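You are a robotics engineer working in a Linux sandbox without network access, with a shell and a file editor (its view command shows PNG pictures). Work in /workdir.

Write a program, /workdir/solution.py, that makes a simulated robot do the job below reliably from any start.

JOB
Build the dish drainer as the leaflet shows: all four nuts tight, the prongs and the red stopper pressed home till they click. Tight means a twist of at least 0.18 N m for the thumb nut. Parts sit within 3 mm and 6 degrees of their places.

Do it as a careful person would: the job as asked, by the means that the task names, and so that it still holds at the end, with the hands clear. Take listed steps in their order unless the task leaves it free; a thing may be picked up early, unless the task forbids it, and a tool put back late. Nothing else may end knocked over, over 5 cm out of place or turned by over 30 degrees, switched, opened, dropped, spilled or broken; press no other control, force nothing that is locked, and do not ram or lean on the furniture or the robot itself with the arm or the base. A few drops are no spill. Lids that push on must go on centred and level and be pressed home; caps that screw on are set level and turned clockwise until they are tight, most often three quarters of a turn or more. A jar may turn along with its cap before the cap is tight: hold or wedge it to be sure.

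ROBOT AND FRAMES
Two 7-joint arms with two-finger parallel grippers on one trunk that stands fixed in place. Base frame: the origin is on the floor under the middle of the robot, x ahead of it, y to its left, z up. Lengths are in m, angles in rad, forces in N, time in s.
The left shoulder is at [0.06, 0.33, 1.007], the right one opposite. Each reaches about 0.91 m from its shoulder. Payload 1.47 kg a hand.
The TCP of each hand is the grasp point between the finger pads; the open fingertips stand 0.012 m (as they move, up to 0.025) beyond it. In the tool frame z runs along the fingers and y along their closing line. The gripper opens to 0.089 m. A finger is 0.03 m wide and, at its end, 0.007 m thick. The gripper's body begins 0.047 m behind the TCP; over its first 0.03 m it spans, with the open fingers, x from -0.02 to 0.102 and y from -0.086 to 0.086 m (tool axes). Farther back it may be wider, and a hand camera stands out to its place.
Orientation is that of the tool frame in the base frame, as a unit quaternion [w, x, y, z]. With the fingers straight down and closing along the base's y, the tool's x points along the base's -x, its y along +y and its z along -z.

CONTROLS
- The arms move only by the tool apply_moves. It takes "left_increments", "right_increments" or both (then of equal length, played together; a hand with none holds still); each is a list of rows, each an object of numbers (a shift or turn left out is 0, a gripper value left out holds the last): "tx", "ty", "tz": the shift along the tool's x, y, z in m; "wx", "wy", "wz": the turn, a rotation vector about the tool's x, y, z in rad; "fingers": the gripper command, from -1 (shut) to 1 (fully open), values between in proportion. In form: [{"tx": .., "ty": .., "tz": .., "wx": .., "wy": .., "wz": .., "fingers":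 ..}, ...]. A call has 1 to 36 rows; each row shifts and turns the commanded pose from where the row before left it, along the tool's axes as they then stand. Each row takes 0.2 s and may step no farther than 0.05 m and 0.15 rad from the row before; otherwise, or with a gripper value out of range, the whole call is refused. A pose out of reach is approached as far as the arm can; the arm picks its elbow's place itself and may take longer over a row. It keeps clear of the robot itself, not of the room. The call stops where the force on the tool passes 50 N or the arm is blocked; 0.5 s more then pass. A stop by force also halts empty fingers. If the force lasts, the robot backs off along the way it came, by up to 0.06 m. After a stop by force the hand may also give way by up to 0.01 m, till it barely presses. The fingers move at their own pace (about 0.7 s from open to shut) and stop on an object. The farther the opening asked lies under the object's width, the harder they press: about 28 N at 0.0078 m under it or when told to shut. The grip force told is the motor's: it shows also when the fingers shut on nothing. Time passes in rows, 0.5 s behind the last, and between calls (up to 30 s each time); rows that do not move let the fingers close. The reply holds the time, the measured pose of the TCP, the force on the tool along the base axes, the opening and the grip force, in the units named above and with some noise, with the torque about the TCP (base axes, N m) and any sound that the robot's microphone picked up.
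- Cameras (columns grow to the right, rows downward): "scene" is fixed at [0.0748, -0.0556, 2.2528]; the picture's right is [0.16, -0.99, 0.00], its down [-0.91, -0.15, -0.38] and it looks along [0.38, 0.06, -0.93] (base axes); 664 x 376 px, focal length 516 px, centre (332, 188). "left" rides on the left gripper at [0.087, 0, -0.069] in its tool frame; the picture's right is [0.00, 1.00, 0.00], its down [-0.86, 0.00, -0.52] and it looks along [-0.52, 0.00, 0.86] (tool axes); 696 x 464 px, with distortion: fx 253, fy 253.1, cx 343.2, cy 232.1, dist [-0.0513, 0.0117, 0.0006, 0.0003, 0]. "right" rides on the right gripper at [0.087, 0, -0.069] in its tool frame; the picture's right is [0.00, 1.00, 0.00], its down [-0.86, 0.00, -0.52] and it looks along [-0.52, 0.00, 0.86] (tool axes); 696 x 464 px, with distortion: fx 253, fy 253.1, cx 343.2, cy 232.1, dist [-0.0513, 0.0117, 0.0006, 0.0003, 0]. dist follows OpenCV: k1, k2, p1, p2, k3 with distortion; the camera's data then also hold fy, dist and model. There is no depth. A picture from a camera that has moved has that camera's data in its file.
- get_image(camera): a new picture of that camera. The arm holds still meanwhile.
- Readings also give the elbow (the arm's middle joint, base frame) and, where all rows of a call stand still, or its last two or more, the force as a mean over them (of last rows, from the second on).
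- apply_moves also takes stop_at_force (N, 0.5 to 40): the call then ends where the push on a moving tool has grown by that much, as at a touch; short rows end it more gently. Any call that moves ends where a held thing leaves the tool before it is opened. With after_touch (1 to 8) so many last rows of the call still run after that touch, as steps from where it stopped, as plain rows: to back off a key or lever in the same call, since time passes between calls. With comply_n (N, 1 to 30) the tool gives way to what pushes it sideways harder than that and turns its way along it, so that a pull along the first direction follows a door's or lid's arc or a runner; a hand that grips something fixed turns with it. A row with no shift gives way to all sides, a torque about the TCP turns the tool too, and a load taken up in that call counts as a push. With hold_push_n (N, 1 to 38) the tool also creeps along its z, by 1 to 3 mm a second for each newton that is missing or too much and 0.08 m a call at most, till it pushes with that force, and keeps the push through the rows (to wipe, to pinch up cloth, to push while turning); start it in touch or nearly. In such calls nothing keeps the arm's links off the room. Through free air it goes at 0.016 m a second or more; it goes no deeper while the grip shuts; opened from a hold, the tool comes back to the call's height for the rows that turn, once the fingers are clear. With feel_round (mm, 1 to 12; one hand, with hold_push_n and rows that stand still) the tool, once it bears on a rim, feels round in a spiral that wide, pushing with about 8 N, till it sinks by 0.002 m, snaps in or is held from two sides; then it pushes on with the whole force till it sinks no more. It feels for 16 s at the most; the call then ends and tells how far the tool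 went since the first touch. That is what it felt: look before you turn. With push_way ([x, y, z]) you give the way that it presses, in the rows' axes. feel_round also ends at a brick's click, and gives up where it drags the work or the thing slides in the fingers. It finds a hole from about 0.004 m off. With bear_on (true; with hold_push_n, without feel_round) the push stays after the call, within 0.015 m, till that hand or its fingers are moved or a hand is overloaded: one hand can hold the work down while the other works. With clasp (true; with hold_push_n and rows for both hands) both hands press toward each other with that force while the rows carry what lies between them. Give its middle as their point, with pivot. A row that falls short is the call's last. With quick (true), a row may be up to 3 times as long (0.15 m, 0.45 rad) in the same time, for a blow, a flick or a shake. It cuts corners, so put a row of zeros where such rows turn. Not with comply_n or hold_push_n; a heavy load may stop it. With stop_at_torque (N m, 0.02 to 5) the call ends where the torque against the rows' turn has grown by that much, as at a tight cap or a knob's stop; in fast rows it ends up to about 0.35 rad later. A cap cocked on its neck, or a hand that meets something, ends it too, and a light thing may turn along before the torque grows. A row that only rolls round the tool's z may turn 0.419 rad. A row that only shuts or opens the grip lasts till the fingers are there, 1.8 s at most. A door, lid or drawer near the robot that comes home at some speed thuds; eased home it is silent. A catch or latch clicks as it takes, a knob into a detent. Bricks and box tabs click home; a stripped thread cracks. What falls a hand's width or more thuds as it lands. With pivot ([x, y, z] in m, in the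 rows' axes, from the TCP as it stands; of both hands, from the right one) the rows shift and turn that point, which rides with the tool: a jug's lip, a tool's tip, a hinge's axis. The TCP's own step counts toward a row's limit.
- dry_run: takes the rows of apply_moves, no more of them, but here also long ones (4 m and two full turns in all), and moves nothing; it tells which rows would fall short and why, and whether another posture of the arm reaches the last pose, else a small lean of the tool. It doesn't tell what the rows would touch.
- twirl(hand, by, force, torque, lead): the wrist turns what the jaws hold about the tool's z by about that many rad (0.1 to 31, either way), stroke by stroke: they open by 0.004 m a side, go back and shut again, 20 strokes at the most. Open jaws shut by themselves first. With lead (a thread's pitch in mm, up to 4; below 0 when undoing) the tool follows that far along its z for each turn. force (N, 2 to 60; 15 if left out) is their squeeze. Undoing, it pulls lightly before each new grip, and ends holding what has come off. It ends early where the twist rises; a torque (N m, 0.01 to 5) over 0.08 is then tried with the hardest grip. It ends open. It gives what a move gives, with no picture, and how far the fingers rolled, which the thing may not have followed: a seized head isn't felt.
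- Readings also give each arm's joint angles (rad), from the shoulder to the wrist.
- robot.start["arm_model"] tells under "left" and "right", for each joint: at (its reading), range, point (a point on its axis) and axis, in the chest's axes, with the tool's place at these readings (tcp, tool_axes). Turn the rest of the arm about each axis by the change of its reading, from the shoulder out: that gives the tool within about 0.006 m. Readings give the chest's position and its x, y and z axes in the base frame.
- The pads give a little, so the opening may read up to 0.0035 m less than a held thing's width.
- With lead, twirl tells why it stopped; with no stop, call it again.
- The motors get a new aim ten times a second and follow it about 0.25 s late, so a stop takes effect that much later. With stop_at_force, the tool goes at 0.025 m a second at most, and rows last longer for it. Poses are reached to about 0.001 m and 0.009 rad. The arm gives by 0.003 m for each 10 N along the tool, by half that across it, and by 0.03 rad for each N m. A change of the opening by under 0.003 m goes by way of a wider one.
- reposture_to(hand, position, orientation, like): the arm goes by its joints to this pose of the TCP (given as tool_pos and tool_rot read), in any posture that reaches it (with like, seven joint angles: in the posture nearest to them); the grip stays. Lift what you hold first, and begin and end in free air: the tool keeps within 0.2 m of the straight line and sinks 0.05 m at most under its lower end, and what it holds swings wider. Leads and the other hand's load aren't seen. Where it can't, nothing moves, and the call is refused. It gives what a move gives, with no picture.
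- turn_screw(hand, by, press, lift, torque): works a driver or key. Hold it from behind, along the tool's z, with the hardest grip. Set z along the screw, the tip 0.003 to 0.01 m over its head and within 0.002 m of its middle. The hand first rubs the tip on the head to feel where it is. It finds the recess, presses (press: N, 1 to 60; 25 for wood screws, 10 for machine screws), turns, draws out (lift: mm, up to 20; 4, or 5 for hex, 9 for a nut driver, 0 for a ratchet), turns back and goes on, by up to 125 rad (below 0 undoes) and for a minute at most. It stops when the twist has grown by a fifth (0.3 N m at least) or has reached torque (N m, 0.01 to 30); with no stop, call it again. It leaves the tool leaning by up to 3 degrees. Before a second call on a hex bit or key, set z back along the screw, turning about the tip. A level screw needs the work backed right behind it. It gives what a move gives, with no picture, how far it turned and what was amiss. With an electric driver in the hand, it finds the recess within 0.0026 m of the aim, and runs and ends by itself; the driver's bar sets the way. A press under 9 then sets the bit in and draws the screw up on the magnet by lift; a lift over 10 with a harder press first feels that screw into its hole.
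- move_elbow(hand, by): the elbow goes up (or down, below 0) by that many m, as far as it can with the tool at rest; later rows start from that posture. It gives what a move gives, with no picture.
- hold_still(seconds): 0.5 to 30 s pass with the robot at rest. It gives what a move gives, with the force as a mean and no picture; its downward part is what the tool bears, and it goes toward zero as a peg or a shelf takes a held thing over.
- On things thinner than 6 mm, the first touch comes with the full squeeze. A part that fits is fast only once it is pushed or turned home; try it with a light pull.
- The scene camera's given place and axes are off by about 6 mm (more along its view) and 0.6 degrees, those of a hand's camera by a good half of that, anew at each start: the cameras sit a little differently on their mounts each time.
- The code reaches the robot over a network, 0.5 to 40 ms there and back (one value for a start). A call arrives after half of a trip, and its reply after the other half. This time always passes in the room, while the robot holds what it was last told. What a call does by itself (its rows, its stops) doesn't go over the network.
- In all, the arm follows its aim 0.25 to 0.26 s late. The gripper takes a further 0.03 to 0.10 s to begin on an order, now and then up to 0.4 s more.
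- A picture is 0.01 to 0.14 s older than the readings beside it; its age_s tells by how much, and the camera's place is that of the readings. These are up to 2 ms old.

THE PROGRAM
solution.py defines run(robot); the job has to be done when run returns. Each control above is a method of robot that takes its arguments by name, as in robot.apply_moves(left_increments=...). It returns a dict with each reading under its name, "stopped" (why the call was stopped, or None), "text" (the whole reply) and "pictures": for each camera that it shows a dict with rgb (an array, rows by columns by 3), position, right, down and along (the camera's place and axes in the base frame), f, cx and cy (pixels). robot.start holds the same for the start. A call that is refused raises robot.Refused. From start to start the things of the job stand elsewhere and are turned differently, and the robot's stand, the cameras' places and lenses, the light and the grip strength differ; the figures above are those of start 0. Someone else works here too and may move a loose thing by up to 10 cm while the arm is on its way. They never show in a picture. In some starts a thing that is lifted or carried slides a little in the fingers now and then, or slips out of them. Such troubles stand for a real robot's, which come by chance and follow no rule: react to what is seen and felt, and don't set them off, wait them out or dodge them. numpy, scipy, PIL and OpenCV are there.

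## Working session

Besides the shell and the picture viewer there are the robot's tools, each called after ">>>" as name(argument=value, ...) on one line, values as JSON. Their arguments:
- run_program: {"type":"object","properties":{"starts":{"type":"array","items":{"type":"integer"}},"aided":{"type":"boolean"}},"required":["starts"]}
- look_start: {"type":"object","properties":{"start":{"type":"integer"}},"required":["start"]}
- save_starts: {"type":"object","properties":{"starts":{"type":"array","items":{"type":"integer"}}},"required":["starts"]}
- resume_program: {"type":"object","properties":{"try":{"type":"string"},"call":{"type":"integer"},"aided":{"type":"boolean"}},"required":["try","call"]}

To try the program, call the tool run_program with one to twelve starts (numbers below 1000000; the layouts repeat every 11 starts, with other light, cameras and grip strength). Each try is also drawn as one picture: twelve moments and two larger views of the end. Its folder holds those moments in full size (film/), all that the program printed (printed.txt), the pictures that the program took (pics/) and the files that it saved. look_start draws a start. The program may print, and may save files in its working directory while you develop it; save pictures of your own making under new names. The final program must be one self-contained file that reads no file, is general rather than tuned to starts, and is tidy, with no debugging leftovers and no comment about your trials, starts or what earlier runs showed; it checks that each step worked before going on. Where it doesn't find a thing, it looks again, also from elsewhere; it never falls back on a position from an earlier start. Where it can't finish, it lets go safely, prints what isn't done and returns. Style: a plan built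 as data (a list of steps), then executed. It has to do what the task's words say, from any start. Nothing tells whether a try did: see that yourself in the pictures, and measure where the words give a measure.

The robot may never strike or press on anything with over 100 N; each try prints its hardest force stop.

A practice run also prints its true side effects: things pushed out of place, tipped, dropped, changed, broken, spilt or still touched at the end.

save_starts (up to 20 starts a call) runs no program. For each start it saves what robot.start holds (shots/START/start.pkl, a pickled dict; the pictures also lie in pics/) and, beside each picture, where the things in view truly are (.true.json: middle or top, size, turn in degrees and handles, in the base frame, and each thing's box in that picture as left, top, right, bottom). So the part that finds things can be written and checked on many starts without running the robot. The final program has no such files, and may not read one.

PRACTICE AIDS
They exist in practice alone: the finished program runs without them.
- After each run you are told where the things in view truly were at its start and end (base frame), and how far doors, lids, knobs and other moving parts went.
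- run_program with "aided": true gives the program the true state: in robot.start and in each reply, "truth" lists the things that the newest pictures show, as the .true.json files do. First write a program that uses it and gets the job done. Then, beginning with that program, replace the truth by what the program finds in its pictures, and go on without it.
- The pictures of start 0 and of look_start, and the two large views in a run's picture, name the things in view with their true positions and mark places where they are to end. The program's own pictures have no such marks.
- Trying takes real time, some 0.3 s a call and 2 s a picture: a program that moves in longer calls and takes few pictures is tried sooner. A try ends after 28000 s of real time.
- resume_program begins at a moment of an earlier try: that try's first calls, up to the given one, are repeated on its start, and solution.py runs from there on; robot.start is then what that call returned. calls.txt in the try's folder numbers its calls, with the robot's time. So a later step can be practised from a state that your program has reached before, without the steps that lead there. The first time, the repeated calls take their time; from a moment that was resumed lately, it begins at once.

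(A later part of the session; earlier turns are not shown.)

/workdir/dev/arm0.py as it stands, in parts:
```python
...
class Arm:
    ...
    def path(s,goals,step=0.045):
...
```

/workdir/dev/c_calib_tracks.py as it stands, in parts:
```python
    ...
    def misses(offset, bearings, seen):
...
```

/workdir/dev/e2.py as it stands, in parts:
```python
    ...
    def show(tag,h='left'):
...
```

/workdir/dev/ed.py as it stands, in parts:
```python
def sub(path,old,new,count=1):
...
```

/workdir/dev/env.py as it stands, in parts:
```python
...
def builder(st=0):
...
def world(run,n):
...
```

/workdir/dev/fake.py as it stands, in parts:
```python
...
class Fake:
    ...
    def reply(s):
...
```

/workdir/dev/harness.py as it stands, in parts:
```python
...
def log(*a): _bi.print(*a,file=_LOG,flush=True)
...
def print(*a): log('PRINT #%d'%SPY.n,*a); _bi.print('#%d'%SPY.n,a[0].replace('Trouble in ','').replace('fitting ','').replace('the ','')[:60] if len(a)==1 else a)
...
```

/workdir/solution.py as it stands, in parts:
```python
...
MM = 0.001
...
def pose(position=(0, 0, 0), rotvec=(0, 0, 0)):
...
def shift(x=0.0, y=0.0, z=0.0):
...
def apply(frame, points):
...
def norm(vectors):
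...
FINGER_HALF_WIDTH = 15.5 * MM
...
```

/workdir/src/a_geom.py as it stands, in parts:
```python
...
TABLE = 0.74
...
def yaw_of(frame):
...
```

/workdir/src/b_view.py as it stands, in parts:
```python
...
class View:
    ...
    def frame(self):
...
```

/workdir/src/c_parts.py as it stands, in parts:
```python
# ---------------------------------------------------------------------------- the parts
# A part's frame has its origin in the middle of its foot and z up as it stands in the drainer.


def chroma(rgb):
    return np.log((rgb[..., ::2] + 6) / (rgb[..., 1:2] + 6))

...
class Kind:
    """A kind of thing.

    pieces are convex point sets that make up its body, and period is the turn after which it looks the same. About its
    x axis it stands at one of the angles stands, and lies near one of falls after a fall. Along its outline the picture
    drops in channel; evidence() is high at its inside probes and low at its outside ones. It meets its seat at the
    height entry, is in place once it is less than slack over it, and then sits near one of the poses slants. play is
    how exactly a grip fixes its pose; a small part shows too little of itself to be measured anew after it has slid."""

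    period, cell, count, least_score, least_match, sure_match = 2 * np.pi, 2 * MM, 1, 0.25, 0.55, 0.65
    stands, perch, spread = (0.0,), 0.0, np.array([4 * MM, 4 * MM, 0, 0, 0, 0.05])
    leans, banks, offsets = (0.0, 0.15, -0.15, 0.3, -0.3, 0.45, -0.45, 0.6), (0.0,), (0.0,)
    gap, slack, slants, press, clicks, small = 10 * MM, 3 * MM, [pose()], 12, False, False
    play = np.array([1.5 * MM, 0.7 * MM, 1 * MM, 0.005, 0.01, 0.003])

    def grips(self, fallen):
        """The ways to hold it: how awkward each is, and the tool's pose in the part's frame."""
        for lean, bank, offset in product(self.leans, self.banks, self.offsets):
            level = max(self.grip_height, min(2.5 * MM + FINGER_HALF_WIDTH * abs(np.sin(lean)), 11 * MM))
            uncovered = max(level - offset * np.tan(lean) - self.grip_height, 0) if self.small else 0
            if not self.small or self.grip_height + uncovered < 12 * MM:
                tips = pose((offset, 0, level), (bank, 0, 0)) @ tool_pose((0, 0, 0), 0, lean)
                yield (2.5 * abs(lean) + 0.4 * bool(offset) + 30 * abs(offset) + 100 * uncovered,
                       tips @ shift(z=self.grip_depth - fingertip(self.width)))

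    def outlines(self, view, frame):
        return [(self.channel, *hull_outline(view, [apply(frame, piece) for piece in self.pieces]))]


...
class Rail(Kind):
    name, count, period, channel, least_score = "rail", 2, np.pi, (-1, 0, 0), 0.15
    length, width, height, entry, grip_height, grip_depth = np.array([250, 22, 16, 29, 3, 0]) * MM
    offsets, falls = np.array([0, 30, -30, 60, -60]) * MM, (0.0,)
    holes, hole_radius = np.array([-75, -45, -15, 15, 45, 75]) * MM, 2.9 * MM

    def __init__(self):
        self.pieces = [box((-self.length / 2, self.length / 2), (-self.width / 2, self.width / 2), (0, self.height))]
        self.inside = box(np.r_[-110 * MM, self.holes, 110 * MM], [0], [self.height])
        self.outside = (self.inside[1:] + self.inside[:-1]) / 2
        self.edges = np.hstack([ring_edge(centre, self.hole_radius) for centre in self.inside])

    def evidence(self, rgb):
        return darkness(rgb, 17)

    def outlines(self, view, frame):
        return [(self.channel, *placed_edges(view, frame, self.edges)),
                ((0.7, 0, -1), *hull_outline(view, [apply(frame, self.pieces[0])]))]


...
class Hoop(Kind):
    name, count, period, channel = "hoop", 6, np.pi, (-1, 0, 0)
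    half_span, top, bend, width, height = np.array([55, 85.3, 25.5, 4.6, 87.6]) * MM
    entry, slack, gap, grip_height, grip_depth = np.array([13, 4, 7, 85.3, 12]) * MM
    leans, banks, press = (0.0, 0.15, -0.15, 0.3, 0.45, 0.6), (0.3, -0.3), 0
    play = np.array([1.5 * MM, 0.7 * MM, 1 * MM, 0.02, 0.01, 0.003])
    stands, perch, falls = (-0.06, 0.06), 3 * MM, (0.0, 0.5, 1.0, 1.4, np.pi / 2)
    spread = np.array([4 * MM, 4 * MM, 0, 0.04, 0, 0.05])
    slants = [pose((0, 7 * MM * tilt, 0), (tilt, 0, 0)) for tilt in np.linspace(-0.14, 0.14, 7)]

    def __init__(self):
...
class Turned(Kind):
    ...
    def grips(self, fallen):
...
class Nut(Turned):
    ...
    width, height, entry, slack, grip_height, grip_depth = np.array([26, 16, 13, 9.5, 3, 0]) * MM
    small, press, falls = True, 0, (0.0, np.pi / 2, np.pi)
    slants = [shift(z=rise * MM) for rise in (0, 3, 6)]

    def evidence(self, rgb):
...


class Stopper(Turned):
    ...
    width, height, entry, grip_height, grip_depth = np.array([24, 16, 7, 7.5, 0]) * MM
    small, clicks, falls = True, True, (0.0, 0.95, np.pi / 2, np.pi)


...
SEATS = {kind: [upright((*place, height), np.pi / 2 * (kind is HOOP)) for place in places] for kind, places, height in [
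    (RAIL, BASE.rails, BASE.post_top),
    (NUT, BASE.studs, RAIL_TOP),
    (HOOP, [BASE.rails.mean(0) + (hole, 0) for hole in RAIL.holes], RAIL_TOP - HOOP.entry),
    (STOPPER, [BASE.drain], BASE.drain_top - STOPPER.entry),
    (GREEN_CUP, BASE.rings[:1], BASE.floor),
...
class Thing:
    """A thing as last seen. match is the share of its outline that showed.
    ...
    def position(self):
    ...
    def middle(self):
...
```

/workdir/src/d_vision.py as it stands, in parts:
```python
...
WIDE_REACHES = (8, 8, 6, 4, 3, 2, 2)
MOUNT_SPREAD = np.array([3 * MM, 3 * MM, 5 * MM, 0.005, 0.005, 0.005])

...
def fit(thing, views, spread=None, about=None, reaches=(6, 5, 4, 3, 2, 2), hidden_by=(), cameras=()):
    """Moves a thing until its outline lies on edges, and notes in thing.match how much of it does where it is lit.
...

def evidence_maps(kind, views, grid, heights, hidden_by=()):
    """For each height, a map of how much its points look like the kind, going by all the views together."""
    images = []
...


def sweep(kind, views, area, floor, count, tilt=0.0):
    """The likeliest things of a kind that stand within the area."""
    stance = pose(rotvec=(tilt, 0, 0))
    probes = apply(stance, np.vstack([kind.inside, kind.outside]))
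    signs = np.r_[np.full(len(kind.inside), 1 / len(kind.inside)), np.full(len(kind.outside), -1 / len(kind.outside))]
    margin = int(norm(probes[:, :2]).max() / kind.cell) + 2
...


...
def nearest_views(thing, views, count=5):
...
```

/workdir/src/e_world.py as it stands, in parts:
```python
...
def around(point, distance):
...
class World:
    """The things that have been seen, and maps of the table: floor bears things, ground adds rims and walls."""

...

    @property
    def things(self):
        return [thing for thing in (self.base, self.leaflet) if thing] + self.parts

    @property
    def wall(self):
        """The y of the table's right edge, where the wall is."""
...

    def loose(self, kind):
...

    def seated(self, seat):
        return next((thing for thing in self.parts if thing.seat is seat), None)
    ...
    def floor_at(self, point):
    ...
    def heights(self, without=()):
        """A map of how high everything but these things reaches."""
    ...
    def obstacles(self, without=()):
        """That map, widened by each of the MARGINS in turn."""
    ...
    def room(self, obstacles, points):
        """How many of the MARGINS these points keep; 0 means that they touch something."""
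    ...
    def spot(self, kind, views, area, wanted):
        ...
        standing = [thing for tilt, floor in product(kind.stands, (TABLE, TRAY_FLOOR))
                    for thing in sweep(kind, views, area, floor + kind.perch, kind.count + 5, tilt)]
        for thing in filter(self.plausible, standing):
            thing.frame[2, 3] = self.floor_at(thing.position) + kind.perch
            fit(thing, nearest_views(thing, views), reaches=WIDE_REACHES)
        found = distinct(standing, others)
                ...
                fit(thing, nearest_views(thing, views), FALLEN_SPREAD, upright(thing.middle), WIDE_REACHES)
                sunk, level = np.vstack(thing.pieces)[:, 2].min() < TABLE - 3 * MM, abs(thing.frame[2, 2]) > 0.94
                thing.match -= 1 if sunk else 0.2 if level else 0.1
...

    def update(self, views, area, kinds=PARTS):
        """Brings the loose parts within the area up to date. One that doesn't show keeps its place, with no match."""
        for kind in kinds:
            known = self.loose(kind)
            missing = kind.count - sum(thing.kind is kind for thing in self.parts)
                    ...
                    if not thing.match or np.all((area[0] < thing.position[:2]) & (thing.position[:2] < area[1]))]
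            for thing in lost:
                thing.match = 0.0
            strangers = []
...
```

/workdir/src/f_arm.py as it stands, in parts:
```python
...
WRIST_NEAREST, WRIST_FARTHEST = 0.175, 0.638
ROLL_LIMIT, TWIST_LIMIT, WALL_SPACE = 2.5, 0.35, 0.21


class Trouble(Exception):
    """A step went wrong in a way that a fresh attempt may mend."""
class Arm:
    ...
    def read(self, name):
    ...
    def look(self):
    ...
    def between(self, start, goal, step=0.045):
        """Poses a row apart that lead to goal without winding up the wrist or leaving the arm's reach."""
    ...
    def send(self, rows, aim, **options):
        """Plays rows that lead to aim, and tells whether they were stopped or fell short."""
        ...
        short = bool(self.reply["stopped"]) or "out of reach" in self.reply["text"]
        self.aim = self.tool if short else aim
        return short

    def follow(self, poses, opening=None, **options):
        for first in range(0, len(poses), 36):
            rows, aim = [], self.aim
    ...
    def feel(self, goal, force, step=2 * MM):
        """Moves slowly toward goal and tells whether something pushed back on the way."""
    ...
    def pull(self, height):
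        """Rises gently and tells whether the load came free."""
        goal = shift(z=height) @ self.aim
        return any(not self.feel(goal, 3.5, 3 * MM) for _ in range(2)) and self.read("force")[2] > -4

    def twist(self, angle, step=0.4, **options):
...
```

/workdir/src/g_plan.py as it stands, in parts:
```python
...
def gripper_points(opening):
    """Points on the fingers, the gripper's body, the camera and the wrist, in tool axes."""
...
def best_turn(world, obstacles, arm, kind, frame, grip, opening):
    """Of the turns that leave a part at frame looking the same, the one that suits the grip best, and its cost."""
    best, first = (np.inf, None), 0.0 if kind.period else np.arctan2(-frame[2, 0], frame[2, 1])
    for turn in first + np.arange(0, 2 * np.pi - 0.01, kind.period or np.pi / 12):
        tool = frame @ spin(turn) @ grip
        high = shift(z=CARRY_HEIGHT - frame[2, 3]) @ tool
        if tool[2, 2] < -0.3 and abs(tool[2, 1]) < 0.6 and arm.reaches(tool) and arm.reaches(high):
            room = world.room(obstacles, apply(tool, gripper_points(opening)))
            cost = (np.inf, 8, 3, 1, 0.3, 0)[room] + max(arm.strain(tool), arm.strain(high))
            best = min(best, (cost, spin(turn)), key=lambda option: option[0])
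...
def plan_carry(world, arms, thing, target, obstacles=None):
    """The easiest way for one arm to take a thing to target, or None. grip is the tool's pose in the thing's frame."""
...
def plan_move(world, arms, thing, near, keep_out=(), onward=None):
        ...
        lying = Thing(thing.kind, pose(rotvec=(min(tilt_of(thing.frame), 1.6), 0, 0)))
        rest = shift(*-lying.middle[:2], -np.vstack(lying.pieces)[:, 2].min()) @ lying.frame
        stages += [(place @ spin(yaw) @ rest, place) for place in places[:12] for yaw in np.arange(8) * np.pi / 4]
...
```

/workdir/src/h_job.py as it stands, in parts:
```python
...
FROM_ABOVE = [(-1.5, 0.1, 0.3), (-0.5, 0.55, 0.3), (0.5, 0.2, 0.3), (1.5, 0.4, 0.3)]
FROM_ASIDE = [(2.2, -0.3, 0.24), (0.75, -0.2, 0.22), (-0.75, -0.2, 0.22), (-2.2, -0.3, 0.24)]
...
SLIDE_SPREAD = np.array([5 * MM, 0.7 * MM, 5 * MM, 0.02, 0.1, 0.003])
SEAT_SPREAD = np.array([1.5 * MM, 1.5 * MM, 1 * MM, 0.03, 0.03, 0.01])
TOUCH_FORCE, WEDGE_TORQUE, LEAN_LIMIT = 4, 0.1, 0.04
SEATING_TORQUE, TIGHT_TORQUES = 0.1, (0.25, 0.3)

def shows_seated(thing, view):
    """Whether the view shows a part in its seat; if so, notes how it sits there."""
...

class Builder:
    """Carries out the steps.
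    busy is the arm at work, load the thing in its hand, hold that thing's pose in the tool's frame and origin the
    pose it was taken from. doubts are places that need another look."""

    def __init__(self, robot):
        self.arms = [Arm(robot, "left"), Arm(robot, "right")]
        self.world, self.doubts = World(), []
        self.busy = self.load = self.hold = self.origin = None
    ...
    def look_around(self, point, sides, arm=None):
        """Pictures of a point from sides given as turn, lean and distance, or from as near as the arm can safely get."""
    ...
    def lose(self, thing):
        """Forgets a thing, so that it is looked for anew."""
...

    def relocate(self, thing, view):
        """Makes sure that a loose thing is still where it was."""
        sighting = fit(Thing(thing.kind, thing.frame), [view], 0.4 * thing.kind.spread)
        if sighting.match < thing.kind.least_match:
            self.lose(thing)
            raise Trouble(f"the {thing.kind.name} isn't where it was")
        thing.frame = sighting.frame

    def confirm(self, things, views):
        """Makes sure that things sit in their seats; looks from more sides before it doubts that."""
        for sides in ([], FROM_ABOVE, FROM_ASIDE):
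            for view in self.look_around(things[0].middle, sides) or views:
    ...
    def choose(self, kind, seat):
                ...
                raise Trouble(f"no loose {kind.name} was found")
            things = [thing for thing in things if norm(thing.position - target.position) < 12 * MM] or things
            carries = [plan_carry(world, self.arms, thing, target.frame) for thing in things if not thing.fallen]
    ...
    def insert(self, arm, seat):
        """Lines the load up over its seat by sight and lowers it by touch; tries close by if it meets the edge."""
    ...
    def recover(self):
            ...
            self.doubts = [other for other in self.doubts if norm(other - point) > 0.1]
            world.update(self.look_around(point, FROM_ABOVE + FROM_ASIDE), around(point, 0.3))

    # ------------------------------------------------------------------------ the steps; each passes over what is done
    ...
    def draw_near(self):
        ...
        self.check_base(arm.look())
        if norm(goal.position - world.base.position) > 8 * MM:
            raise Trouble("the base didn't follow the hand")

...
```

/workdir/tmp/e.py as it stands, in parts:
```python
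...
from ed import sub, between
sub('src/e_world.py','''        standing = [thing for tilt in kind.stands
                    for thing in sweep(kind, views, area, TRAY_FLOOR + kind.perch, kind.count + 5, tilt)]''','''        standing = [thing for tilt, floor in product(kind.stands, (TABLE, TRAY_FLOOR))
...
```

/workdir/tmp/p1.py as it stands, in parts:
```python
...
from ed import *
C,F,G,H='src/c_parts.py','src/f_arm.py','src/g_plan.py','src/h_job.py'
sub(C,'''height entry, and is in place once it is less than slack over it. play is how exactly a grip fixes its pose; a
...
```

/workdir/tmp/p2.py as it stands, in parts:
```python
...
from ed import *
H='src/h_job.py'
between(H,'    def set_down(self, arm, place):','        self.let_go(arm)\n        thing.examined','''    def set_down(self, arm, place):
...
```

```bash
cd /workdir; grep PRINT runs/018_start186/log.txt | head; grep -E "PRINT|pick_up" runs/017_start164/log.txt | head -20; cat > dev/t19.py <<'E'
from env import *
run=sys.argv[1]; n=int(sys.argv[2])
W=world(run,n); B=builder(int(run.split('start')[1])); B.world=W
for a in B.arms: a.wall=W.wall
H=W.heights()
m=cv2.applyColorMap(np.clip((H-TABLE)*255/0.04,0,255).astype(np.uint8),cv2.COLORMAP_JET)
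m=cv2.resize(m[100:800,100:500].transpose(1,0,2)[::-1,::-1],None,fx=2,fy=2,interpolation=0); cv2.imwrite('/workdir/tmp/h.png',m)
for t in W.loose(RAIL):
    print(t.position*1000,np.degrees(yaw_of(t.frame)))
    obs=W.obstacles([t])
    for seat in SEATS[RAIL]:
        c=plan_carry(W,B.arms,t,W.base.frame@seat); print(c and (c.cost,c.arm.side))
    for eff,g in sorted(RAIL.grips(False),key=lambda x:x[0])[:12]:
        print('%.1f'%eff,g[:3,3]*1000,[round(best_turn(W,obs,a,RAIL,t.frame,g,o)[0],1) for a in B.arms for o in (.042,.032)],[round(best_turn(W,obs,a,RAIL,W.base.frame@s,g,.032)[0],1) for a in B.arms for s in SEATS[RAIL]])
E
python dev/t19.py 018_start186 100
```

```text
PRINT #101 Trouble in fitting rail 2 of 2: no hand can bring a rail to its place
PRINT #101 Trouble in fitting rail 2 of 2: no hand can bring a rail to its place
PRINT #101 Trouble in fitting rail 2 of 2: no hand can bring a rail to its place
PRINT #101 Trouble in fitting rail 2 of 2: no hand can bring a rail to its place
PRINT #101 Trouble in fitting rail 2 of 2: no hand can bring a rail to its place
PRINT #101 Trouble in fitting rail 2 of 2: no hand can bring a rail to its place
PRINT #101 Trouble in fitting rail 2 of 2: no hand can bring a rail to its place
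PRINT #101 Trouble in fitting rail 2 of 2: no hand can bring a rail to its place
PRINT #103 Not done: fitting rail 2 of 2, fitting nut 1 of 4, tightening nut 1 of 4, fitting nut 2 of 4, tightening nut 2 of 4, fitting nut 3 of 4, tightening nut 3 of 4, fitting nut 4 of 4, tightening nut 4 of 4, fitting hoop 1 of 6, fitting hoop 2 of 6, fitting hoop 3 of 6, fitting hoop 4 of 6, fitting hoop 5 of 6, fitting hoop 6 of 6, fitting stopper 1 of 1, fitting green cup 1 of 1, fitting pink cup 1 of 1, fitting prong 1 of 3, fitting prong 2 of 3, fitting prong 3 of 3, straightening hoop 6, straightening hoop 5, straightening hoop 4, straightening hoop 3, straightening hoop 2, straightening hoop 1, checking the drainer, straightening hoop 6, straightening hoop 5, straightening hoop 4, straightening hoop 3, straightening hoop 2, straightening hoop 1, taking the hands away
> pick_up ('rail', 'left', array([582.4, 298.1, 744. ]), 'cost 1.0 lean 0.15')
> pick_up ('rail', 'left', array([415. , 308.1, 740. ]), 'cost 5.0 lean 0.00')
> pick_up ('nut', 'left', array([624.2, 511. , 740. ]), 'cost 0.3 lean 0.00')
> pick_up ('nut', 'left', array([678.5, 376. , 744. ]), 'cost 1.8 lean 0.30')
PRINT #272 Trouble in fitting nut 2 of 4: the nut isn't where it was
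> pick_up ('nut', 'left', array([597.2, 380.2, 744. ]), 'cost 1.8 lean 0.30')
> pick_up ('nut', 'left', array([677.5, 427. , 744. ]), 'cost 1.6 lean -0.30')
PRINT #459 Trouble in fitting nut 3 of 4: the nut isn't where it was
> pick_up ('nut', 'left', array([677.5, 426.9, 744. ]), 'cost 1.6 lean -0.30')
PRINT #507 Trouble in fitting nut 3 of 4: the nut isn't where it was
> pick_up ('nut', 'left', array([677.1, 426.5, 742.8]), 'cost 1.6 lean -0.30')
PRINT #558 Trouble in fitting nut 3 of 4: the nut isn't where it was
> pick_up ('nut', 'left', array([677.4, 426.9, 744. ]), 'cost 1.6 lean -0.30')
PRINT #606 Trouble in fitting nut 3 of 4: the nut isn't where it was
> pick_up ('nut', 'left', array([677.5, 427. , 744. ]), 'cost 1.6 lean -0.30')
PRINT #655 Trouble in fitting nut 3 of 4: the nut isn't where it was
> pick_up ('nut', 'left', array([471. , 244.7, 744. ]), 'cost 2.4 lean -0.45')
PRINT #712 Trouble in fitting nut 3 of 4: the nut slid in the fingers
> pick_up ('nut', 'left', array([472.6, 243.3, 742.4]), 'cost 2.4 lean -0.45')
PRINT #744 Trouble in fitting nut 3 of 4: the nut isn't where it was
[583.12 298.14 744.  ] 4.0566559917666
(np.float64(1.069116875186862), 'left')
(np.float64(0.10757501702233488), 'left')
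0.0 [ 0.    0.   28.26] [np.float64(0.0), np.float64(0.0), inf, inf] [np.float64(1.2), np.float64(0.1), inf, np.float64(0.1)]
0.4 [-3.77  0.   29.79] [np.float64(0.0), np.float64(0.0), inf, inf] [np.float64(0.7), np.float64(0.1), inf, np.float64(0.1)]
0.4 [ 3.77  0.   29.79] [np.float64(0.0), np.float64(0.0), inf, inf] [np.float64(1.0), np.float64(0.1), inf, np.float64(0.3)]
0.8 [-7.46  0.   31.21] [np.float64(2.0), np.float64(2.0), inf, inf] [np.float64(0.2), np.float64(0.1), inf, np.float64(0.1)]
0.8 [ 7.46  0.   31.21] [np.float64(0.0), np.float64(0.0), inf, inf] [np.float64(0.5), np.float64(0.1), inf, np.float64(0.4)]
1.1 [-10.99   0.    31.99] [np.float64(6.4), np.float64(6.4), inf, inf] [np.float64(0.2), np.float64(0.2), np.float64(0.8), np.float64(0.1)]
1.1 [10.99  0.   31.99] [np.float64(0.0), np.float64(0.0), inf, inf] [np.float64(0.4), np.float64(0.4), np.float64(1.1), np.float64(0.4)]
1.3 [30.    0.   28.26] [np.float64(0.0), np.float64(0.0), inf, inf] [np.float64(1.1), np.float64(0.1), inf, np.float64(0.1)]
1.3 [-30.     0.    28.26] [np.float64(0.0), np.float64(0.0), inf, inf] [np.float64(0.9), np.float64(0.1), inf, np.float64(0.1)]
1.5 [-14.26   0.    31.85] [inf, inf, inf, inf] [np.float64(0.2), np.float64(0.2), np.float64(0.4), np.float64(0.2)]
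1.7 [26.23  0.   29.79] [np.float64(0.0), np.float64(0.0), inf, inf] [np.float64(1.0), np.float64(0.1), inf, np.float64(0.1)]
1.7 [-33.77   0.    29.79] [np.float64(0.0), np.float64(0.0), inf, inf] [np.float64(0.4), np.float64(0.1), inf, np.float64(0.1)]
[414.71 307.77 740.  ] 93.48915512845339
None
None
0.0 [ 0.    0.   28.26] [inf, inf, inf, inf] [np.float64(1.2), np.float64(0.1), inf, np.float64(0.1)]
0.4 [-3.77  0.   29.79] [inf, inf, inf, inf] [np.float64(0.7), np.float64(0.1), inf, np.float64(0.1)]
0.4 [ 3.77  0.   29.79] [inf, inf, inf, inf] [np.float64(1.0), np.float64(0.1), inf, np.float64(0.3)]
0.8 [-7.46  0.   31.21] [inf, inf, inf, inf] [np.float64(0.2), np.float64(0.1), inf, np.float64(0.1)]
0.8 [ 7.46  0.   31.21] [inf, inf, inf, inf] [np.float64(0.5), np.float64(0.1), inf, np.float64(0.4)]
1.1 [-10.99   0.    31.99] [inf, inf, inf, inf] [np.float64(0.2), np.float64(0.2), np.float64(0.8), np.float64(0.1)]
1.1 [10.99  0.   31.99] [inf, inf, inf, inf] [np.float64(0.4), np.float64(0.4), np.float64(1.1), np.float64(0.4)]
1.3 [30.    0.   28.26] [inf, inf, inf, inf] [np.float64(1.1), np.float64(0.1), inf, np.float64(0.1)]
1.3 [-30.     0.    28.26] [inf, inf, inf, inf] [np.float64(0.9), np.float64(0.1), inf, np.float64(0.1)]
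1.5 [-14.26   0.    31.85] [inf, inf, inf, inf] [np.float64(0.2), np.float64(0.2), np.float64(0.4), np.float64(0.2)]
1.7 [26.23  0.   29.79] [inf, inf, inf, inf] [np.float64(1.0), np.float64(0.1), inf, np.float64(0.1)]
1.7 [-33.77   0.    29.79] [inf, inf, inf, inf] [np.float64(0.4), np.float64(0.1), inf, np.float64(0.1)]
```

View /workdir/tmp/h.png

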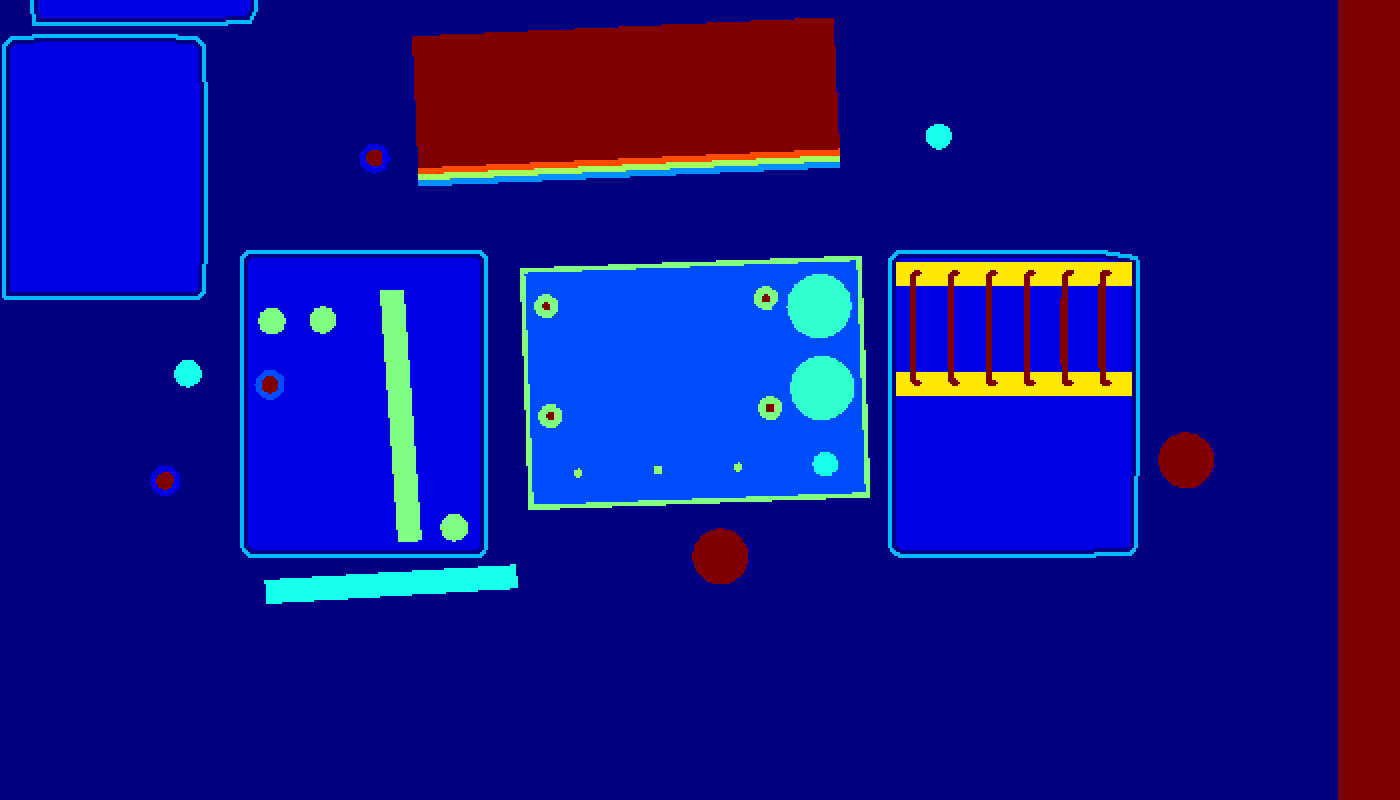

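```bash
cd /workdir; grep -B3 -A2 "left the tool" runs/017_start158/log.txt | cut -c1-260; echo; grep -h "left the tool" runs/01[2-8]*/log.txt | grep -v torque | cut -c1-250 | head -20; echo; for k in 'nut' ; do grep -h -A12 "pick_up ('$k'" runs/01[78]*/log.txt | grep -E " apply 1 .* w [0-9.]+ [1-9][0-9]\." | sed -E 's/.* w ([0-9.]+) .*/\1/' | sort -n | uniq -c | tr '\n' ' '; done
```

```text
   #908 pic right
  fit check_load stopper m0.90 [-0.8 -0.5 -0.1  0.2 -0.7  0.1] [ 537.9 -102.7  867.4]
  fit check_base base m0.97 [-0.1  0.8  0.   0.   0.  -0.8] [624.8  22.9 740. ]
   #909 r apply 10 t 1359.6 [ 544.2 -100.2  839. ] F [-0.9, -0.1, -0.9] Tz 0.01 w 0.0 15.2 j [ 0.2  0.3 -0.1  0.3] {'stop_at_force': 8} STOP stopped in row 7 (right hand): the held thing left the tool; the commanded pose is now the measured one 
PRINT #909 Trouble in fitting stopper 1 of 1: the right hand was stopped on its way down
> recover

   #54 l apply 14 t 108.4 [591.9 219.1 893.1] F [-0.4, -2.3, -0.2] Tz -0.03 w 0.1 20.7 j [ 0.   0.2 -0.1  0.3]  STOP stopped in row 7 (left hand): the held thing left the tool; the commanded pose is now the measured one 
PRINT #54 fitting rail 1 of 2: the left arm fell short: stopped in row 7 (left hand): the held thing left the tool; the commanded pose is now the measured one
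   #579 r apply 5 t 908.7 [587.7 -58.8 859.9] F [0.3, -0.7, -0.2] Tz 0.0 w 7.9 0.0 j [ 0.3  0.2 -0.3 -1. ]  STOP stopped in row 5 (right hand): the held thing left the tool; the commanded pose is now the measured one 
   #598 r apply 5 t 937.0 [591.7 -58.  861.7] F [-0.1, -0.4, 0.6] Tz -0.05 w 7.9 0.0 j [ 0.3  0.2 -0.1 -1.2]  STOP stopped in row 5 (right hand): the held thing left the tool; the commanded pose is now the measured one 
   #649 r apply 5 t 1014.1 [592.3 -59.  861.3] F [0.2, 0.5, -0.6] Tz -0.02 w 7.9 0.1 j [ 0.3  0.3 -0.2 -1.2]  STOP stopped in row 5 (right hand): the held thing left the tool; the commanded pose is now the measured one 
   #681 r apply 5 t 1063.3 [589.1 -58.  861.3] F [0.0, -0.2, 0.4] Tz 0.02 w 7.8 0.0 j [ 0.3  0.2 -0.3 -1. ]  STOP stopped in row 5 (right hand): the held thing left the tool; the commanded pose is now the measured one 
   #693 r apply 5 t 1083.7 [592.5 -59.5 861.2] F [0.2, 0.6, 0.4] Tz -0.02 w 8.2 0.0 j [ 0.2  0.3 -0.2 -1.2]  STOP stopped in row 5 (right hand): the held thing left the tool; the commanded pose is now the measured one 
   #729 r apply 5 t 1143.3 [593.4 -57.8 861.2] F [-0.1, -0.7, 0.3] Tz -0.02 w 8.0 0.1 j [ 0.2  0.3 -0.2 -1.2]  STOP stopped in row 5 (right hand): the held thing left the tool; the commanded pose is now the measured one 
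   #765 r apply 5 t 1202.4 [591.3 -58.8 860.1] F [-0.4, -0.2, -0.8] Tz 0.04 w 7.9 0.1 j [ 0.2  0.3 -0.2 -1.2]  STOP stopped in row 5 (right hand): the held thing left the tool; the commanded pose is now the measured one 
   #801 r apply 5 t 1261.0 [593.8 -58.2 862.1] F [-0.9, 0.9, -0.8] Tz 0.02 w 7.8 0.1 j [ 0.2  0.3 -0.2 -1.2]  STOP stopped in row 5 (right hand): the held thing left the tool; the commanded pose is now the measured one 
   #831 r apply 5 t 1308.7 [593.2 -59.5 861.1] F [-0.1, 0.5, -0.4] Tz -0.01 w 7.9 0.0 j [ 0.2  0.3 -0.2 -1.2]  STOP stopped in row 5 (right hand): the held thing left the tool; the commanded pose is now the measured one 
   #861 r apply 5 t 1356.5 [592.4 -59.1 862.1] F [-0.5, -0.1, 0.1] Tz 0.01 w 8.1 0.1 j [ 0.2  0.3 -0.2 -1.1]  STOP stopped in row 5 (right hand): the held thing left the tool; the commanded pose is now the measured one 
   #891 r apply 5 t 1404.0 [592.  -57.8 861.4] F [-0.3, 0.2, 0.3] Tz -0.03 w 8.0 0.0 j [ 0.2  0.3 -0.2 -1.1]  STOP stopped in row 5 (right hand): the held thing left the tool; the commanded pose is now the measured one 
   #921 r apply 5 t 1451.7 [592.8 -58.  861.3] F [-0.4, 0.2, 0.1] Tz 0.06 w 7.9 0.2 j [ 0.2  0.3 -0.2 -1.1]  STOP stopped in row 5 (right hand): the held thing left the tool; the commanded pose is now the measured one 
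   #951 r apply 5 t 1499.9 [592.9 -58.3 860.8] F [-0.7, -0.2, -0.1] Tz 0.03 w 7.9 0.1 j [ 0.2  0.3 -0.2 -1.1]  STOP stopped in row 5 (right hand): the held thing left the tool; the commanded pose is now the measured one 
   #909 r apply 10 t 1359.6 [ 544.2 -100.2  839. ] F [-0.9, -0.1, -0.9] Tz 0.01 w 0.0 15.2 j [ 0.2  0.3 -0.1  0.3] {'stop_at_force': 8} STOP stopped in row 7 (right hand): the held thing left the tool; the commanded pose is now the measured one 
   #165 l apply 4 t 276.6 [645.8 299.5 803.8] F [0.2, 0.5, 1.8] Tz -0.01 w 0.0 22.9 j [ 0.1 -0.1  0.   0. ]  STOP stopped in row 1 (left hand): the held thing left the tool; the commanded pose is now the measured one 
PRINT #165 Trouble in fitting rail 2 of 2: the left arm fell short: stopped in row 1 (left hand): the held thing left the tool; the commanded pose is now the measured one
   #90 l apply 7 t 160.8 [585.5 135.5 894.8] F [-0.8, -1.3, -0.2] Tz 0.02 w 0.0 20.6 j [ 0.3  0.1 -0.1  0.4]  STOP stopped in row 1 (left hand): the held thing left the tool; the commanded pose is now the measured one 
PRINT #90 Trouble in fitting rail 1 of 2: the left arm fell short: stopped in row 1 (left hand): the held thing left the tool; the commanded pose is now the measured one

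      1 24.5       3 24.6       3 24.7       3 24.8       4 24.9       5 25.0       8 25.1       2 25.2       6 25.3       7 25.4       2 25.6       3 25.9       1 26.0       2 26.1       2 26.2       2 26.3       1 26.4       4 26.5       5 26.6       3 26.7       4 26.8       4 26.9       3 27.0       2 27.1       1 27.2       1 27.4       1 27.5       1 27.6       1 27.8 
```

```bash
cd /workdir; cat > tmp/f.py <<'E'
import re,glob,numpy as np
for f in sorted(glob.glob('runs/01[78]*/log.txt')):
    out=[]
    for h in 'lr':
        v=[eval(m.group(1)) for m in re.finditer(r'#\d+ %s apply .* F (\[[^]]*\]) Tz \S+ w 8\d\.\d'%h,open(f).read())]
        out+=[np.mean(v,0).round(2),np.std(v,0).round(2),len(v)]
    print(f[5:17],*out)
E
python tmp/f.py; grep -h "apply 6 .* w 1[67]\.\|apply 6 .* w 20\.\|apply 6 .* w 19\." runs/016_start143/log.txt | sed -E 's/.* F (\[[^]]*\]).*/\1/' | head -30 | tr '\n' ' '
```

```text
017_start154 [0.04 0.04 0.06] [0.56 0.5  0.51] 51 [ 0.03 -0.    0.01] [0.38 0.36 0.63] 20
017_start155 [-0.02  0.14  0.03] [0.57 0.56 0.48] 66 [-0.12  0.05  0.01] [0.5  0.6  0.41] 20
017_start156 [0.01 0.13 0.03] [0.52 0.55 0.55] 90 [-0.06  0.08  0.02] [0.48 0.61 0.52] 20
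017_start157 [-0.06 -0.03  0.03] [0.5  0.44 0.46] 132 [ 0.13  0.14 -0.17] [0.45 0.71 0.43] 19
017_start158 [ 0.03 -0.07 -0.04] [0.55 0.53 0.42] 24 [-0.07 -0.02  0.09] [0.42 0.51 0.52] 136
017_start159 [-0.17 -0.1  -0.04] [0.6  0.43 0.5 ] 29 [-0.15  0.19  0.05] [0.53 0.5  0.58] 32
017_start160 [ 0.03 -0.02 -0.02] [0.53 0.5  0.54] 82 [-0.01  0.06 -0.  ] [0.51 0.53 0.57] 62
017_start161 [0.02 0.04 0.03] [0.51 0.5  0.52] 228 [-0.08 -0.23  0.2 ] [0.47 0.46 0.54] 30
017_start162 [ 0.04 -0.02 -0.04] [0.45 0.51 0.53] 74 [ 0.09 -0.15  0.02] [0.54 0.57 0.38] 20
017_start163 [-0.   -0.03 -0.03] [0.48 0.5  0.49] 93 [ 0.05 -0.05  0.05] [0.5  0.51 0.49] 145
017_start164 [0.06 0.03 0.03] [0.49 0.5  0.53] 280 [ 0.07  0.04 -0.04] [0.55 0.46 0.53] 47
017_start165 [-0.02 -0.01  0.01] [0.54 0.43 0.47] 50 [ 0.05 -0.14  0.01] [0.45 0.45 0.42] 20
018_start176 [ 0.03 -0.01  0.01] [0.48 0.5  0.52] 329 [ 0.02  0.   -0.03] [0.49 0.49 0.51] 490
018_start177 [ 0.01  0.04 -0.04] [0.45 0.44 0.47] 61 [-0.1   0.13  0.25] [0.45 0.43 0.43] 22
018_start178 [ 0.01 -0.01 -0.01] [0.5  0.49 0.48] 166 [-0.03  0.13  0.18] [0.48 0.48 0.4 ] 22
018_start179 [0.05 0.04 0.07] [0.47 0.49 0.5 ] 67 [ 0.03  0.01 -0.01] [0.45 0.4  0.56] 21
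018_start180 [ 0.11  0.03 -0.05] [0.5  0.49 0.49] 119 [-0.07  0.1  -0.09] [0.45 0.37 0.39] 22
018_start181 [ 0.01  0.17 -0.06] [0.49 0.38 0.56] 57 [0.07 0.1  0.06] [0.38 0.42 0.4 ] 22
018_start182 [-0.01  0.08 -0.24] [0.35 0.45 0.52] 25 [ 0.08  0.02 -0.06] [0.54 0.47 0.44] 22
018_start183 [-0.01  0.03  0.03] [0.55 0.54 0.5 ] 71 [-0.08 -0.15 -0.04] [0.4  0.45 0.51] 22
018_start184 [-0.03 -0.    0.02] [0.56 0.55 0.47] 91 [0.09 0.17 0.11] [0.52 0.59 0.48] 22
018_start185 [-0.01  0.01  0.03] [0.44 0.49 0.46] 87 [-0.05 -0.04  0.04] [0.5  0.45 0.58] 21
018_start186 [0.   0.11 0.04] [0.37 0.57 0.54] 23 [ 0.14 -0.15 -0.16] [0.5  0.46 0.5 ] 22
018_start187 [-0.1   0.06  0.05] [0.55 0.43 0.52] 57 [-0.03 -0.01 -0.03] [0.45 0.45 0.52] 119
[-0.5, -0.4, -0.3] [-0.4, 0.4, 0.1] [-0.8, -0.8, 0.4] [0.3, -0.5, -0.1] [0.5, 0.2, 0.0] [-0.9, -0.3, 0.2] [0.5, 0.6, -0.1] [-0.5, -0.4, -0.7] [0.2, 0.4, -0.3] [-0.7, 0.2, 0.5] [0.2, 0.4, 1.2] [0.6, -0.5, 0.8] [-1.0, -0.7, -0.3] [0.1, -0.6, 0.4] [0.6, -0.1, -0.3] [0.6, 0.0, 0.1] [-0.2, -0.5, -1.0] [0.2, 0.6, 0.1] [-0.3, 0.9, 0.2] [-0.2, 0.2, -0.6] [-0.1, 0.4, 0.6] [-0.4, 0.0, 0.2] [0.5, -0.3, 0.0] [0.3, -0.2, -0.1] [-0.1, -0.6, -0.2] [-0.1, 0.6, 0.3] [-0.8, -0.8, 0.1] [-0.2, -0.5, -0.1] [-0.6, 0.0, 0.2] [0.2, 0.5, -0.9] 
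```

```bash
cd /workdir; cat > tmp/e1.py <<'E'
import sys; sys.path.insert(0,'dev')
from ed import *
# arm
sub('src/f_arm.py','''        self.aim = self.tool if short else aim
        return short
''','''        self.aim = self.tool if short else aim
        if "left the tool" in str(self.reply["stopped"]) and self.opening < 2 * MM:
            raise Trouble("the load slipped out of the fingers")
        return short
''')
sub('src/f_arm.py','''        """Rises gently and tells whether the load came free."""
        goal = shift(z=height) @ self.aim
        return any(not self.feel(goal, 3.5, 3 * MM) for _ in range(2)) and self.read("force")[2] > -4
''','''        """Rises gently and tells whether the load came free, with nothing else hanging on it."""
        goal = shift(z=height) @ self.aim
        if all(self.feel(goal, 3.5, 3 * MM) for _ in range(3)):
            return False
        self.send([{}] * 5, self.aim)
        return self.read("force")[2] > -HEAVIEST_PART
''')
sub('src/f_arm.py','''WALL_SPACE = 2.5, 0.35, 0.21
''','''WALL_SPACE = 2.5, 0.35, 0.21
HEAVIEST_PART = 1.6
''')
# grips
sub('src/c_parts.py','''        for lean, bank, offset in product(self.leans, self.banks, self.offsets):
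            level = max(self.grip_height, min(2.5 * MM + FINGER_HALF_WIDTH * abs(np.sin(lean)), 11 * MM))
''','''        for lean, bank, offset, rise in product(self.leans, self.banks, self.offsets, self.rises):
            level = rise + max(self.grip_height, min(2.5 * MM + FINGER_HALF_WIDTH * abs(np.sin(lean)), 11 * MM))
''')
sub('src/c_parts.py','''uncovered < 12 * MM:''','''uncovered < 12 * MM + rise / 5:''')
sub('src/c_parts.py','''30 * abs(offset) + 100 * uncovered,''','''30 * abs(offset) + 100 * uncovered + (350 * rise) ** 2,''')
sub('src/c_parts.py','''    leans, banks, offsets = (0.0, 0.15, -0.15, 0.3, -0.3, 0.45, -0.45, 0.6), (0.0,), (0.0,)
''','''    leans, banks, offsets, rises = (0.0, 0.15, -0.15, 0.3, -0.3, 0.45, -0.45, 0.6), (0.0,), (0.0,), (0.0,)
''')
sub('src/c_parts.py','''    length, width, height, entry, grip_height, grip_depth = np.array([250, 22, 16, 29, 3, 0]) * MM
    offsets, falls = np.array([0, 30, -30, 60, -60]) * MM, (0.0,)
''','''    length, width, height, entry, slack, grip_height, grip_depth = np.array([250, 22, 16, 29, 24, 3, 0]) * MM
    offsets, rises, press, falls = np.array([0, 30, -30, 60, -60]) * MM, SHALLOW_GRIPS, 0, (0.0,)
''')
sub('src/c_parts.py','''    small, press, falls = True, 0, (0.0, np.pi / 2, np.pi)
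''','''    small, press, rises, stands, falls = True, 0, SHALLOW_GRIPS, (0.0, np.pi), (0.0, np.pi / 2, np.pi)
''')
sub('src/c_parts.py','''    small, clicks, falls = True, True, (0.0, 0.95, np.pi / 2, np.pi)
''','''    small, clicks, rises, stands, falls = True, True, SHALLOW_GRIPS, (0.0, np.pi), (0.0, 0.95, np.pi / 2, np.pi)
''')
sub('src/c_parts.py','''and z up as it stands in the drainer.

''','''and z up as it stands in the drainer.

SHALLOW_GRIPS = np.array([0, 3.5, 6, 10]) * MM

''')
sub('src/c_parts.py','''(-0.06, 0.06), 3 * MM, (0.0, 0.5''','''(-0.06, 0.06), 0.7 * MM, (0.0, 0.5''')
sub('src/c_parts.py','''    @property
    def footprint(self):''','''    @property
    def bottom(self):
        return np.vstack(self.pieces)[:, 2].min()

    @property
    def footprint(self):''')
sub('src/g_plan.py','''    for turn in first + np.arange(0, 2 * np.pi - 0.01, kind.period or np.pi / 12):
''','''    swept = np.vstack([gripper_points(opening), gripper_points(kind.width + 4 * MM)])
    for turn in first + np.arange(0, 2 * np.pi - 0.01, kind.period or np.pi / 12):
''')
sub('src/g_plan.py','''            room = world.room(obstacles, apply(tool, gripper_points(opening)))
            cost =''','''            room = world.room(obstacles, apply(tool, swept))
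            cost =''')
sub('src/g_plan.py','''-np.vstack(lying.pieces)[:, 2].min())''','''-lying.bottom)''')
# stances
sub('src/d_vision.py','''    stance = pose(rotvec=(tilt, 0, 0))
''','''    stance = pose(rotvec=(tilt, 0, 0))
    stance[2, 3] = kind.perch - Thing(kind, stance).bottom
''')
sub('src/e_world.py','''sweep(kind, views, area, floor + kind.perch, kind.count + 5, tilt)]''','''sweep(kind, views, area, floor, kind.count + 5, tilt)]''')
sub('src/e_world.py','''            thing.frame[2, 3] = self.floor_at(thing.position) + kind.perch
''','''            thing.frame[2, 3] += self.floor_at(thing.position) + kind.perch - thing.bottom
''')
sub('src/e_world.py','''np.vstack(thing.pieces)[:, 2].min() < TABLE''','''thing.bottom < TABLE''')
between('src/e_world.py','''        for kind in kinds:
            known = self.loose(kind)''','''            for thing in lost:
''','''        nearby = [thing for thing in self.parts if np.all((area[0] < thing.middle[:2]) & (thing.middle[:2] < area[1]))]
        for thing in nearby:
            if thing.seat is None and sighted(thing, nearest_views(thing, views)).match < thing.kind.least_match:
                thing.match = 0.0
        for kind in kinds:
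            known, missing = self.loose(kind), self.missing(kind)
            if not missing and all(thing.match for thing in known):
                continue
            lost = [thing for thing in known if not thing.match or thing in nearby]
''')
sub('src/e_world.py','''    def seated(self, seat):''','''    def missing(self, kind):
        return kind.count - sum(thing.kind is kind for thing in self.parts)

    def seated(self, seat):''')
sub('src/d_vision.py','''def evidence_maps(''','''def sighted(thing, views):
    """The thing as the views show it, close to where it was."""
    return fit(Thing(thing.kind, thing.frame), views, 0.4 * thing.kind.spread)


def evidence_maps(''')
between('src/h_job.py','''    def relocate(self''','''    def confirm(''','''    def relocate(self, thing, view):
        """Makes sure that a loose thing is still where it was, unless it has proved hard to see there."""
        sighting = sighted(thing, [view])
        if sighting.match > thing.kind.least_match:
            thing.frame = sighting.frame
        elif all(norm(thing.middle - point) > 4 * MM for point in self.misses):
            self.misses.append(thing.middle)
            self.lose(thing)
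            raise Trouble(f"the {thing.kind.name} isn't where it was")

''')
sub('src/h_job.py','''        self.world, self.doubts = World(), []''','''        self.world, self.doubts, self.misses = World(), [], []''')
sub('src/h_job.py','''doubts are places that need another look."""''','''doubts are places that need another look, misses those where a thing didn't show."""''')
sub('src/h_job.py','''if norm(thing.position - target.position) < 12 * MM] or things''','''if norm((thing.position - target.position)[:2]) < 12 * MM] or things''')
sub('src/h_job.py','''        if norm(goal.position - world.base.position) > 8 * MM:
            raise Trouble("the base didn't''','''        if world.base.position[0] > goal.position[0] + 8 * MM:
            raise Trouble("the base didn't''')
sub('src/h_job.py','''            world.update(self.look_around(point, FROM_ABOVE + FROM_ASIDE), around(point, 0.3))
''','''            views = self.look_around(point, FROM_ABOVE + FROM_ASIDE)
            world.check_seats(views)
            world.update(views, around(point, 0.3))
''')
s=open('src/h_job.py').read(); i=s.index('def shows_seated'); j=s.index('class Builder')
fn=s[i:j]; open('src/h_job.py','w').write((s[:i]+s[j:]).replace('SEAT_SPREAD = np.array([1.5 * MM, 1.5 * MM, 1 * MM, 0.03, 0.03, 0.01])\n',''))
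sub('src/d_vision.py','def evidence_maps(',fn+'def evidence_maps(')
sub('src/d_vision.py','MOUNT_SPREAD = np','SEAT_SPREAD = np.array([1.5 * MM, 1.5 * MM, 1 * MM, 0.03, 0.03, 0.01])\nMOUNT_SPREAD = np')
sub('src/e_world.py','''    def update(self''','''    def check_seats(self, views):
        """Finds missing parts that have settled into their seats by themselves."""
        for kind, seats in SEATS.items():
            for seat in seats:
                thing = Thing(kind, self.base.frame @ seat)
                if self.missing(kind) and not kind.clicks and not self.seated(seat) \\
                        and sum(shows_seated(thing, view) for view in views) > len(views) / 2:
                    thing.seat = seat
                    self.parts.append(thing)

    def update(self''')
E
python tmp/e1.py && tail -c 200 src/e_world.py | cat -A | tail -3; ./build.sh && python dev/flake.py solution.py; cat dev/t13.py dev/sets.py; python dev/t19.py 018_start186 100 | grep -v '^[0-9]'
```

```text
                    missing -= 1$
                elif lost:$
                    min(lost, key=lambda thing: norm(thing.position - new.position)).adopt(new)$
1809 solution.py
undefined set()
unused set()
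attrs? {'label', 'get_image', 'arguments', 'apply_moves', 'reposture_to', 'Refused'}
long lines [364, 886, 1424]
from env import *
# survey perception on recorded runs
_s=World.spot
def sp(W,kind,*a):
    t0=time.time(); r=_s(W,kind,*a); print(' ',kind.name[:4],*['%d%s'%(t.match*100,'(%d,%d,%d T%d)'%(*t.middle*1000,np.degrees(tilt_of(t.frame))) if tilt_of(t.frame)>.13 or t.match<.6 or t.position[2]>.75 else '') for t in r],'%ds'%(time.time()-t0),end=''); return r
World.spot=sp
WS=pickle.load(open('dev/worlds.pkl','rb'))
for a in sys.argv[1:]:
    print(a,end='')
    if '_' in a:
        run,*r=a.split(':'); W=world(run,int(r[0]) if r else 0); P=logpics(run)
        last=min(int(f[-8:-4]) for f in glob.glob(f'runs/{run}/s[0-9]*.pkl'))
        vs=[logview(run,n) for n in P if (int(r[0])<=n<=int(r[1]) if r else n<=last)][-16:]
    else:
        st=int(a); V=survey_views(st); vs=V['left']+V['right']; W=World(); d=WS[st]; W.table,W.floor,W.ground=d[:3]; W.base=Thing(BASE,d[3]); W.leaflet=Thing(LEAFLET,d[4]); r=[]
    if r:
        k=[p for p in PARTS if p.name.startswith(r[2])][0]; W.parts=[t for t in W.parts if t.kind is not k or t.seat is not None]; W.update(vs,around(np.array(eval(r[3])),0.25),[k])
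    else: W.parts=[]; W.update(vs,WORK_AREA)
    print(' =',len(W.parts),flush=True)
from env import *
def spot_calls(run,name):
    """(n of the last picture, logged text) for each spot call"""
    n=0; out=[]
    for l in open(f'/workdir/runs/{run}/log.txt'):
        m=re.match(r'   #(\d+) pic',l)
        if m: n=int(m.group(1)); ns.append(n)
        if l.startswith('> look_around') and out or not n: ns=[]
        if l.startswith('  spot '+name): out.append((list(ns),l.strip()))
    return out
[583.12 298.14 744.  ] 4.0566559917666
(np.float64(1.069116875186862), 'left')
(np.float64(0.10757501702233488), 'left')
[414.71 307.77 740.  ] 93.48915512845339
(np.float64(9.027938616680519), 'left')
(np.float64(8.906079913719825), 'left')
```

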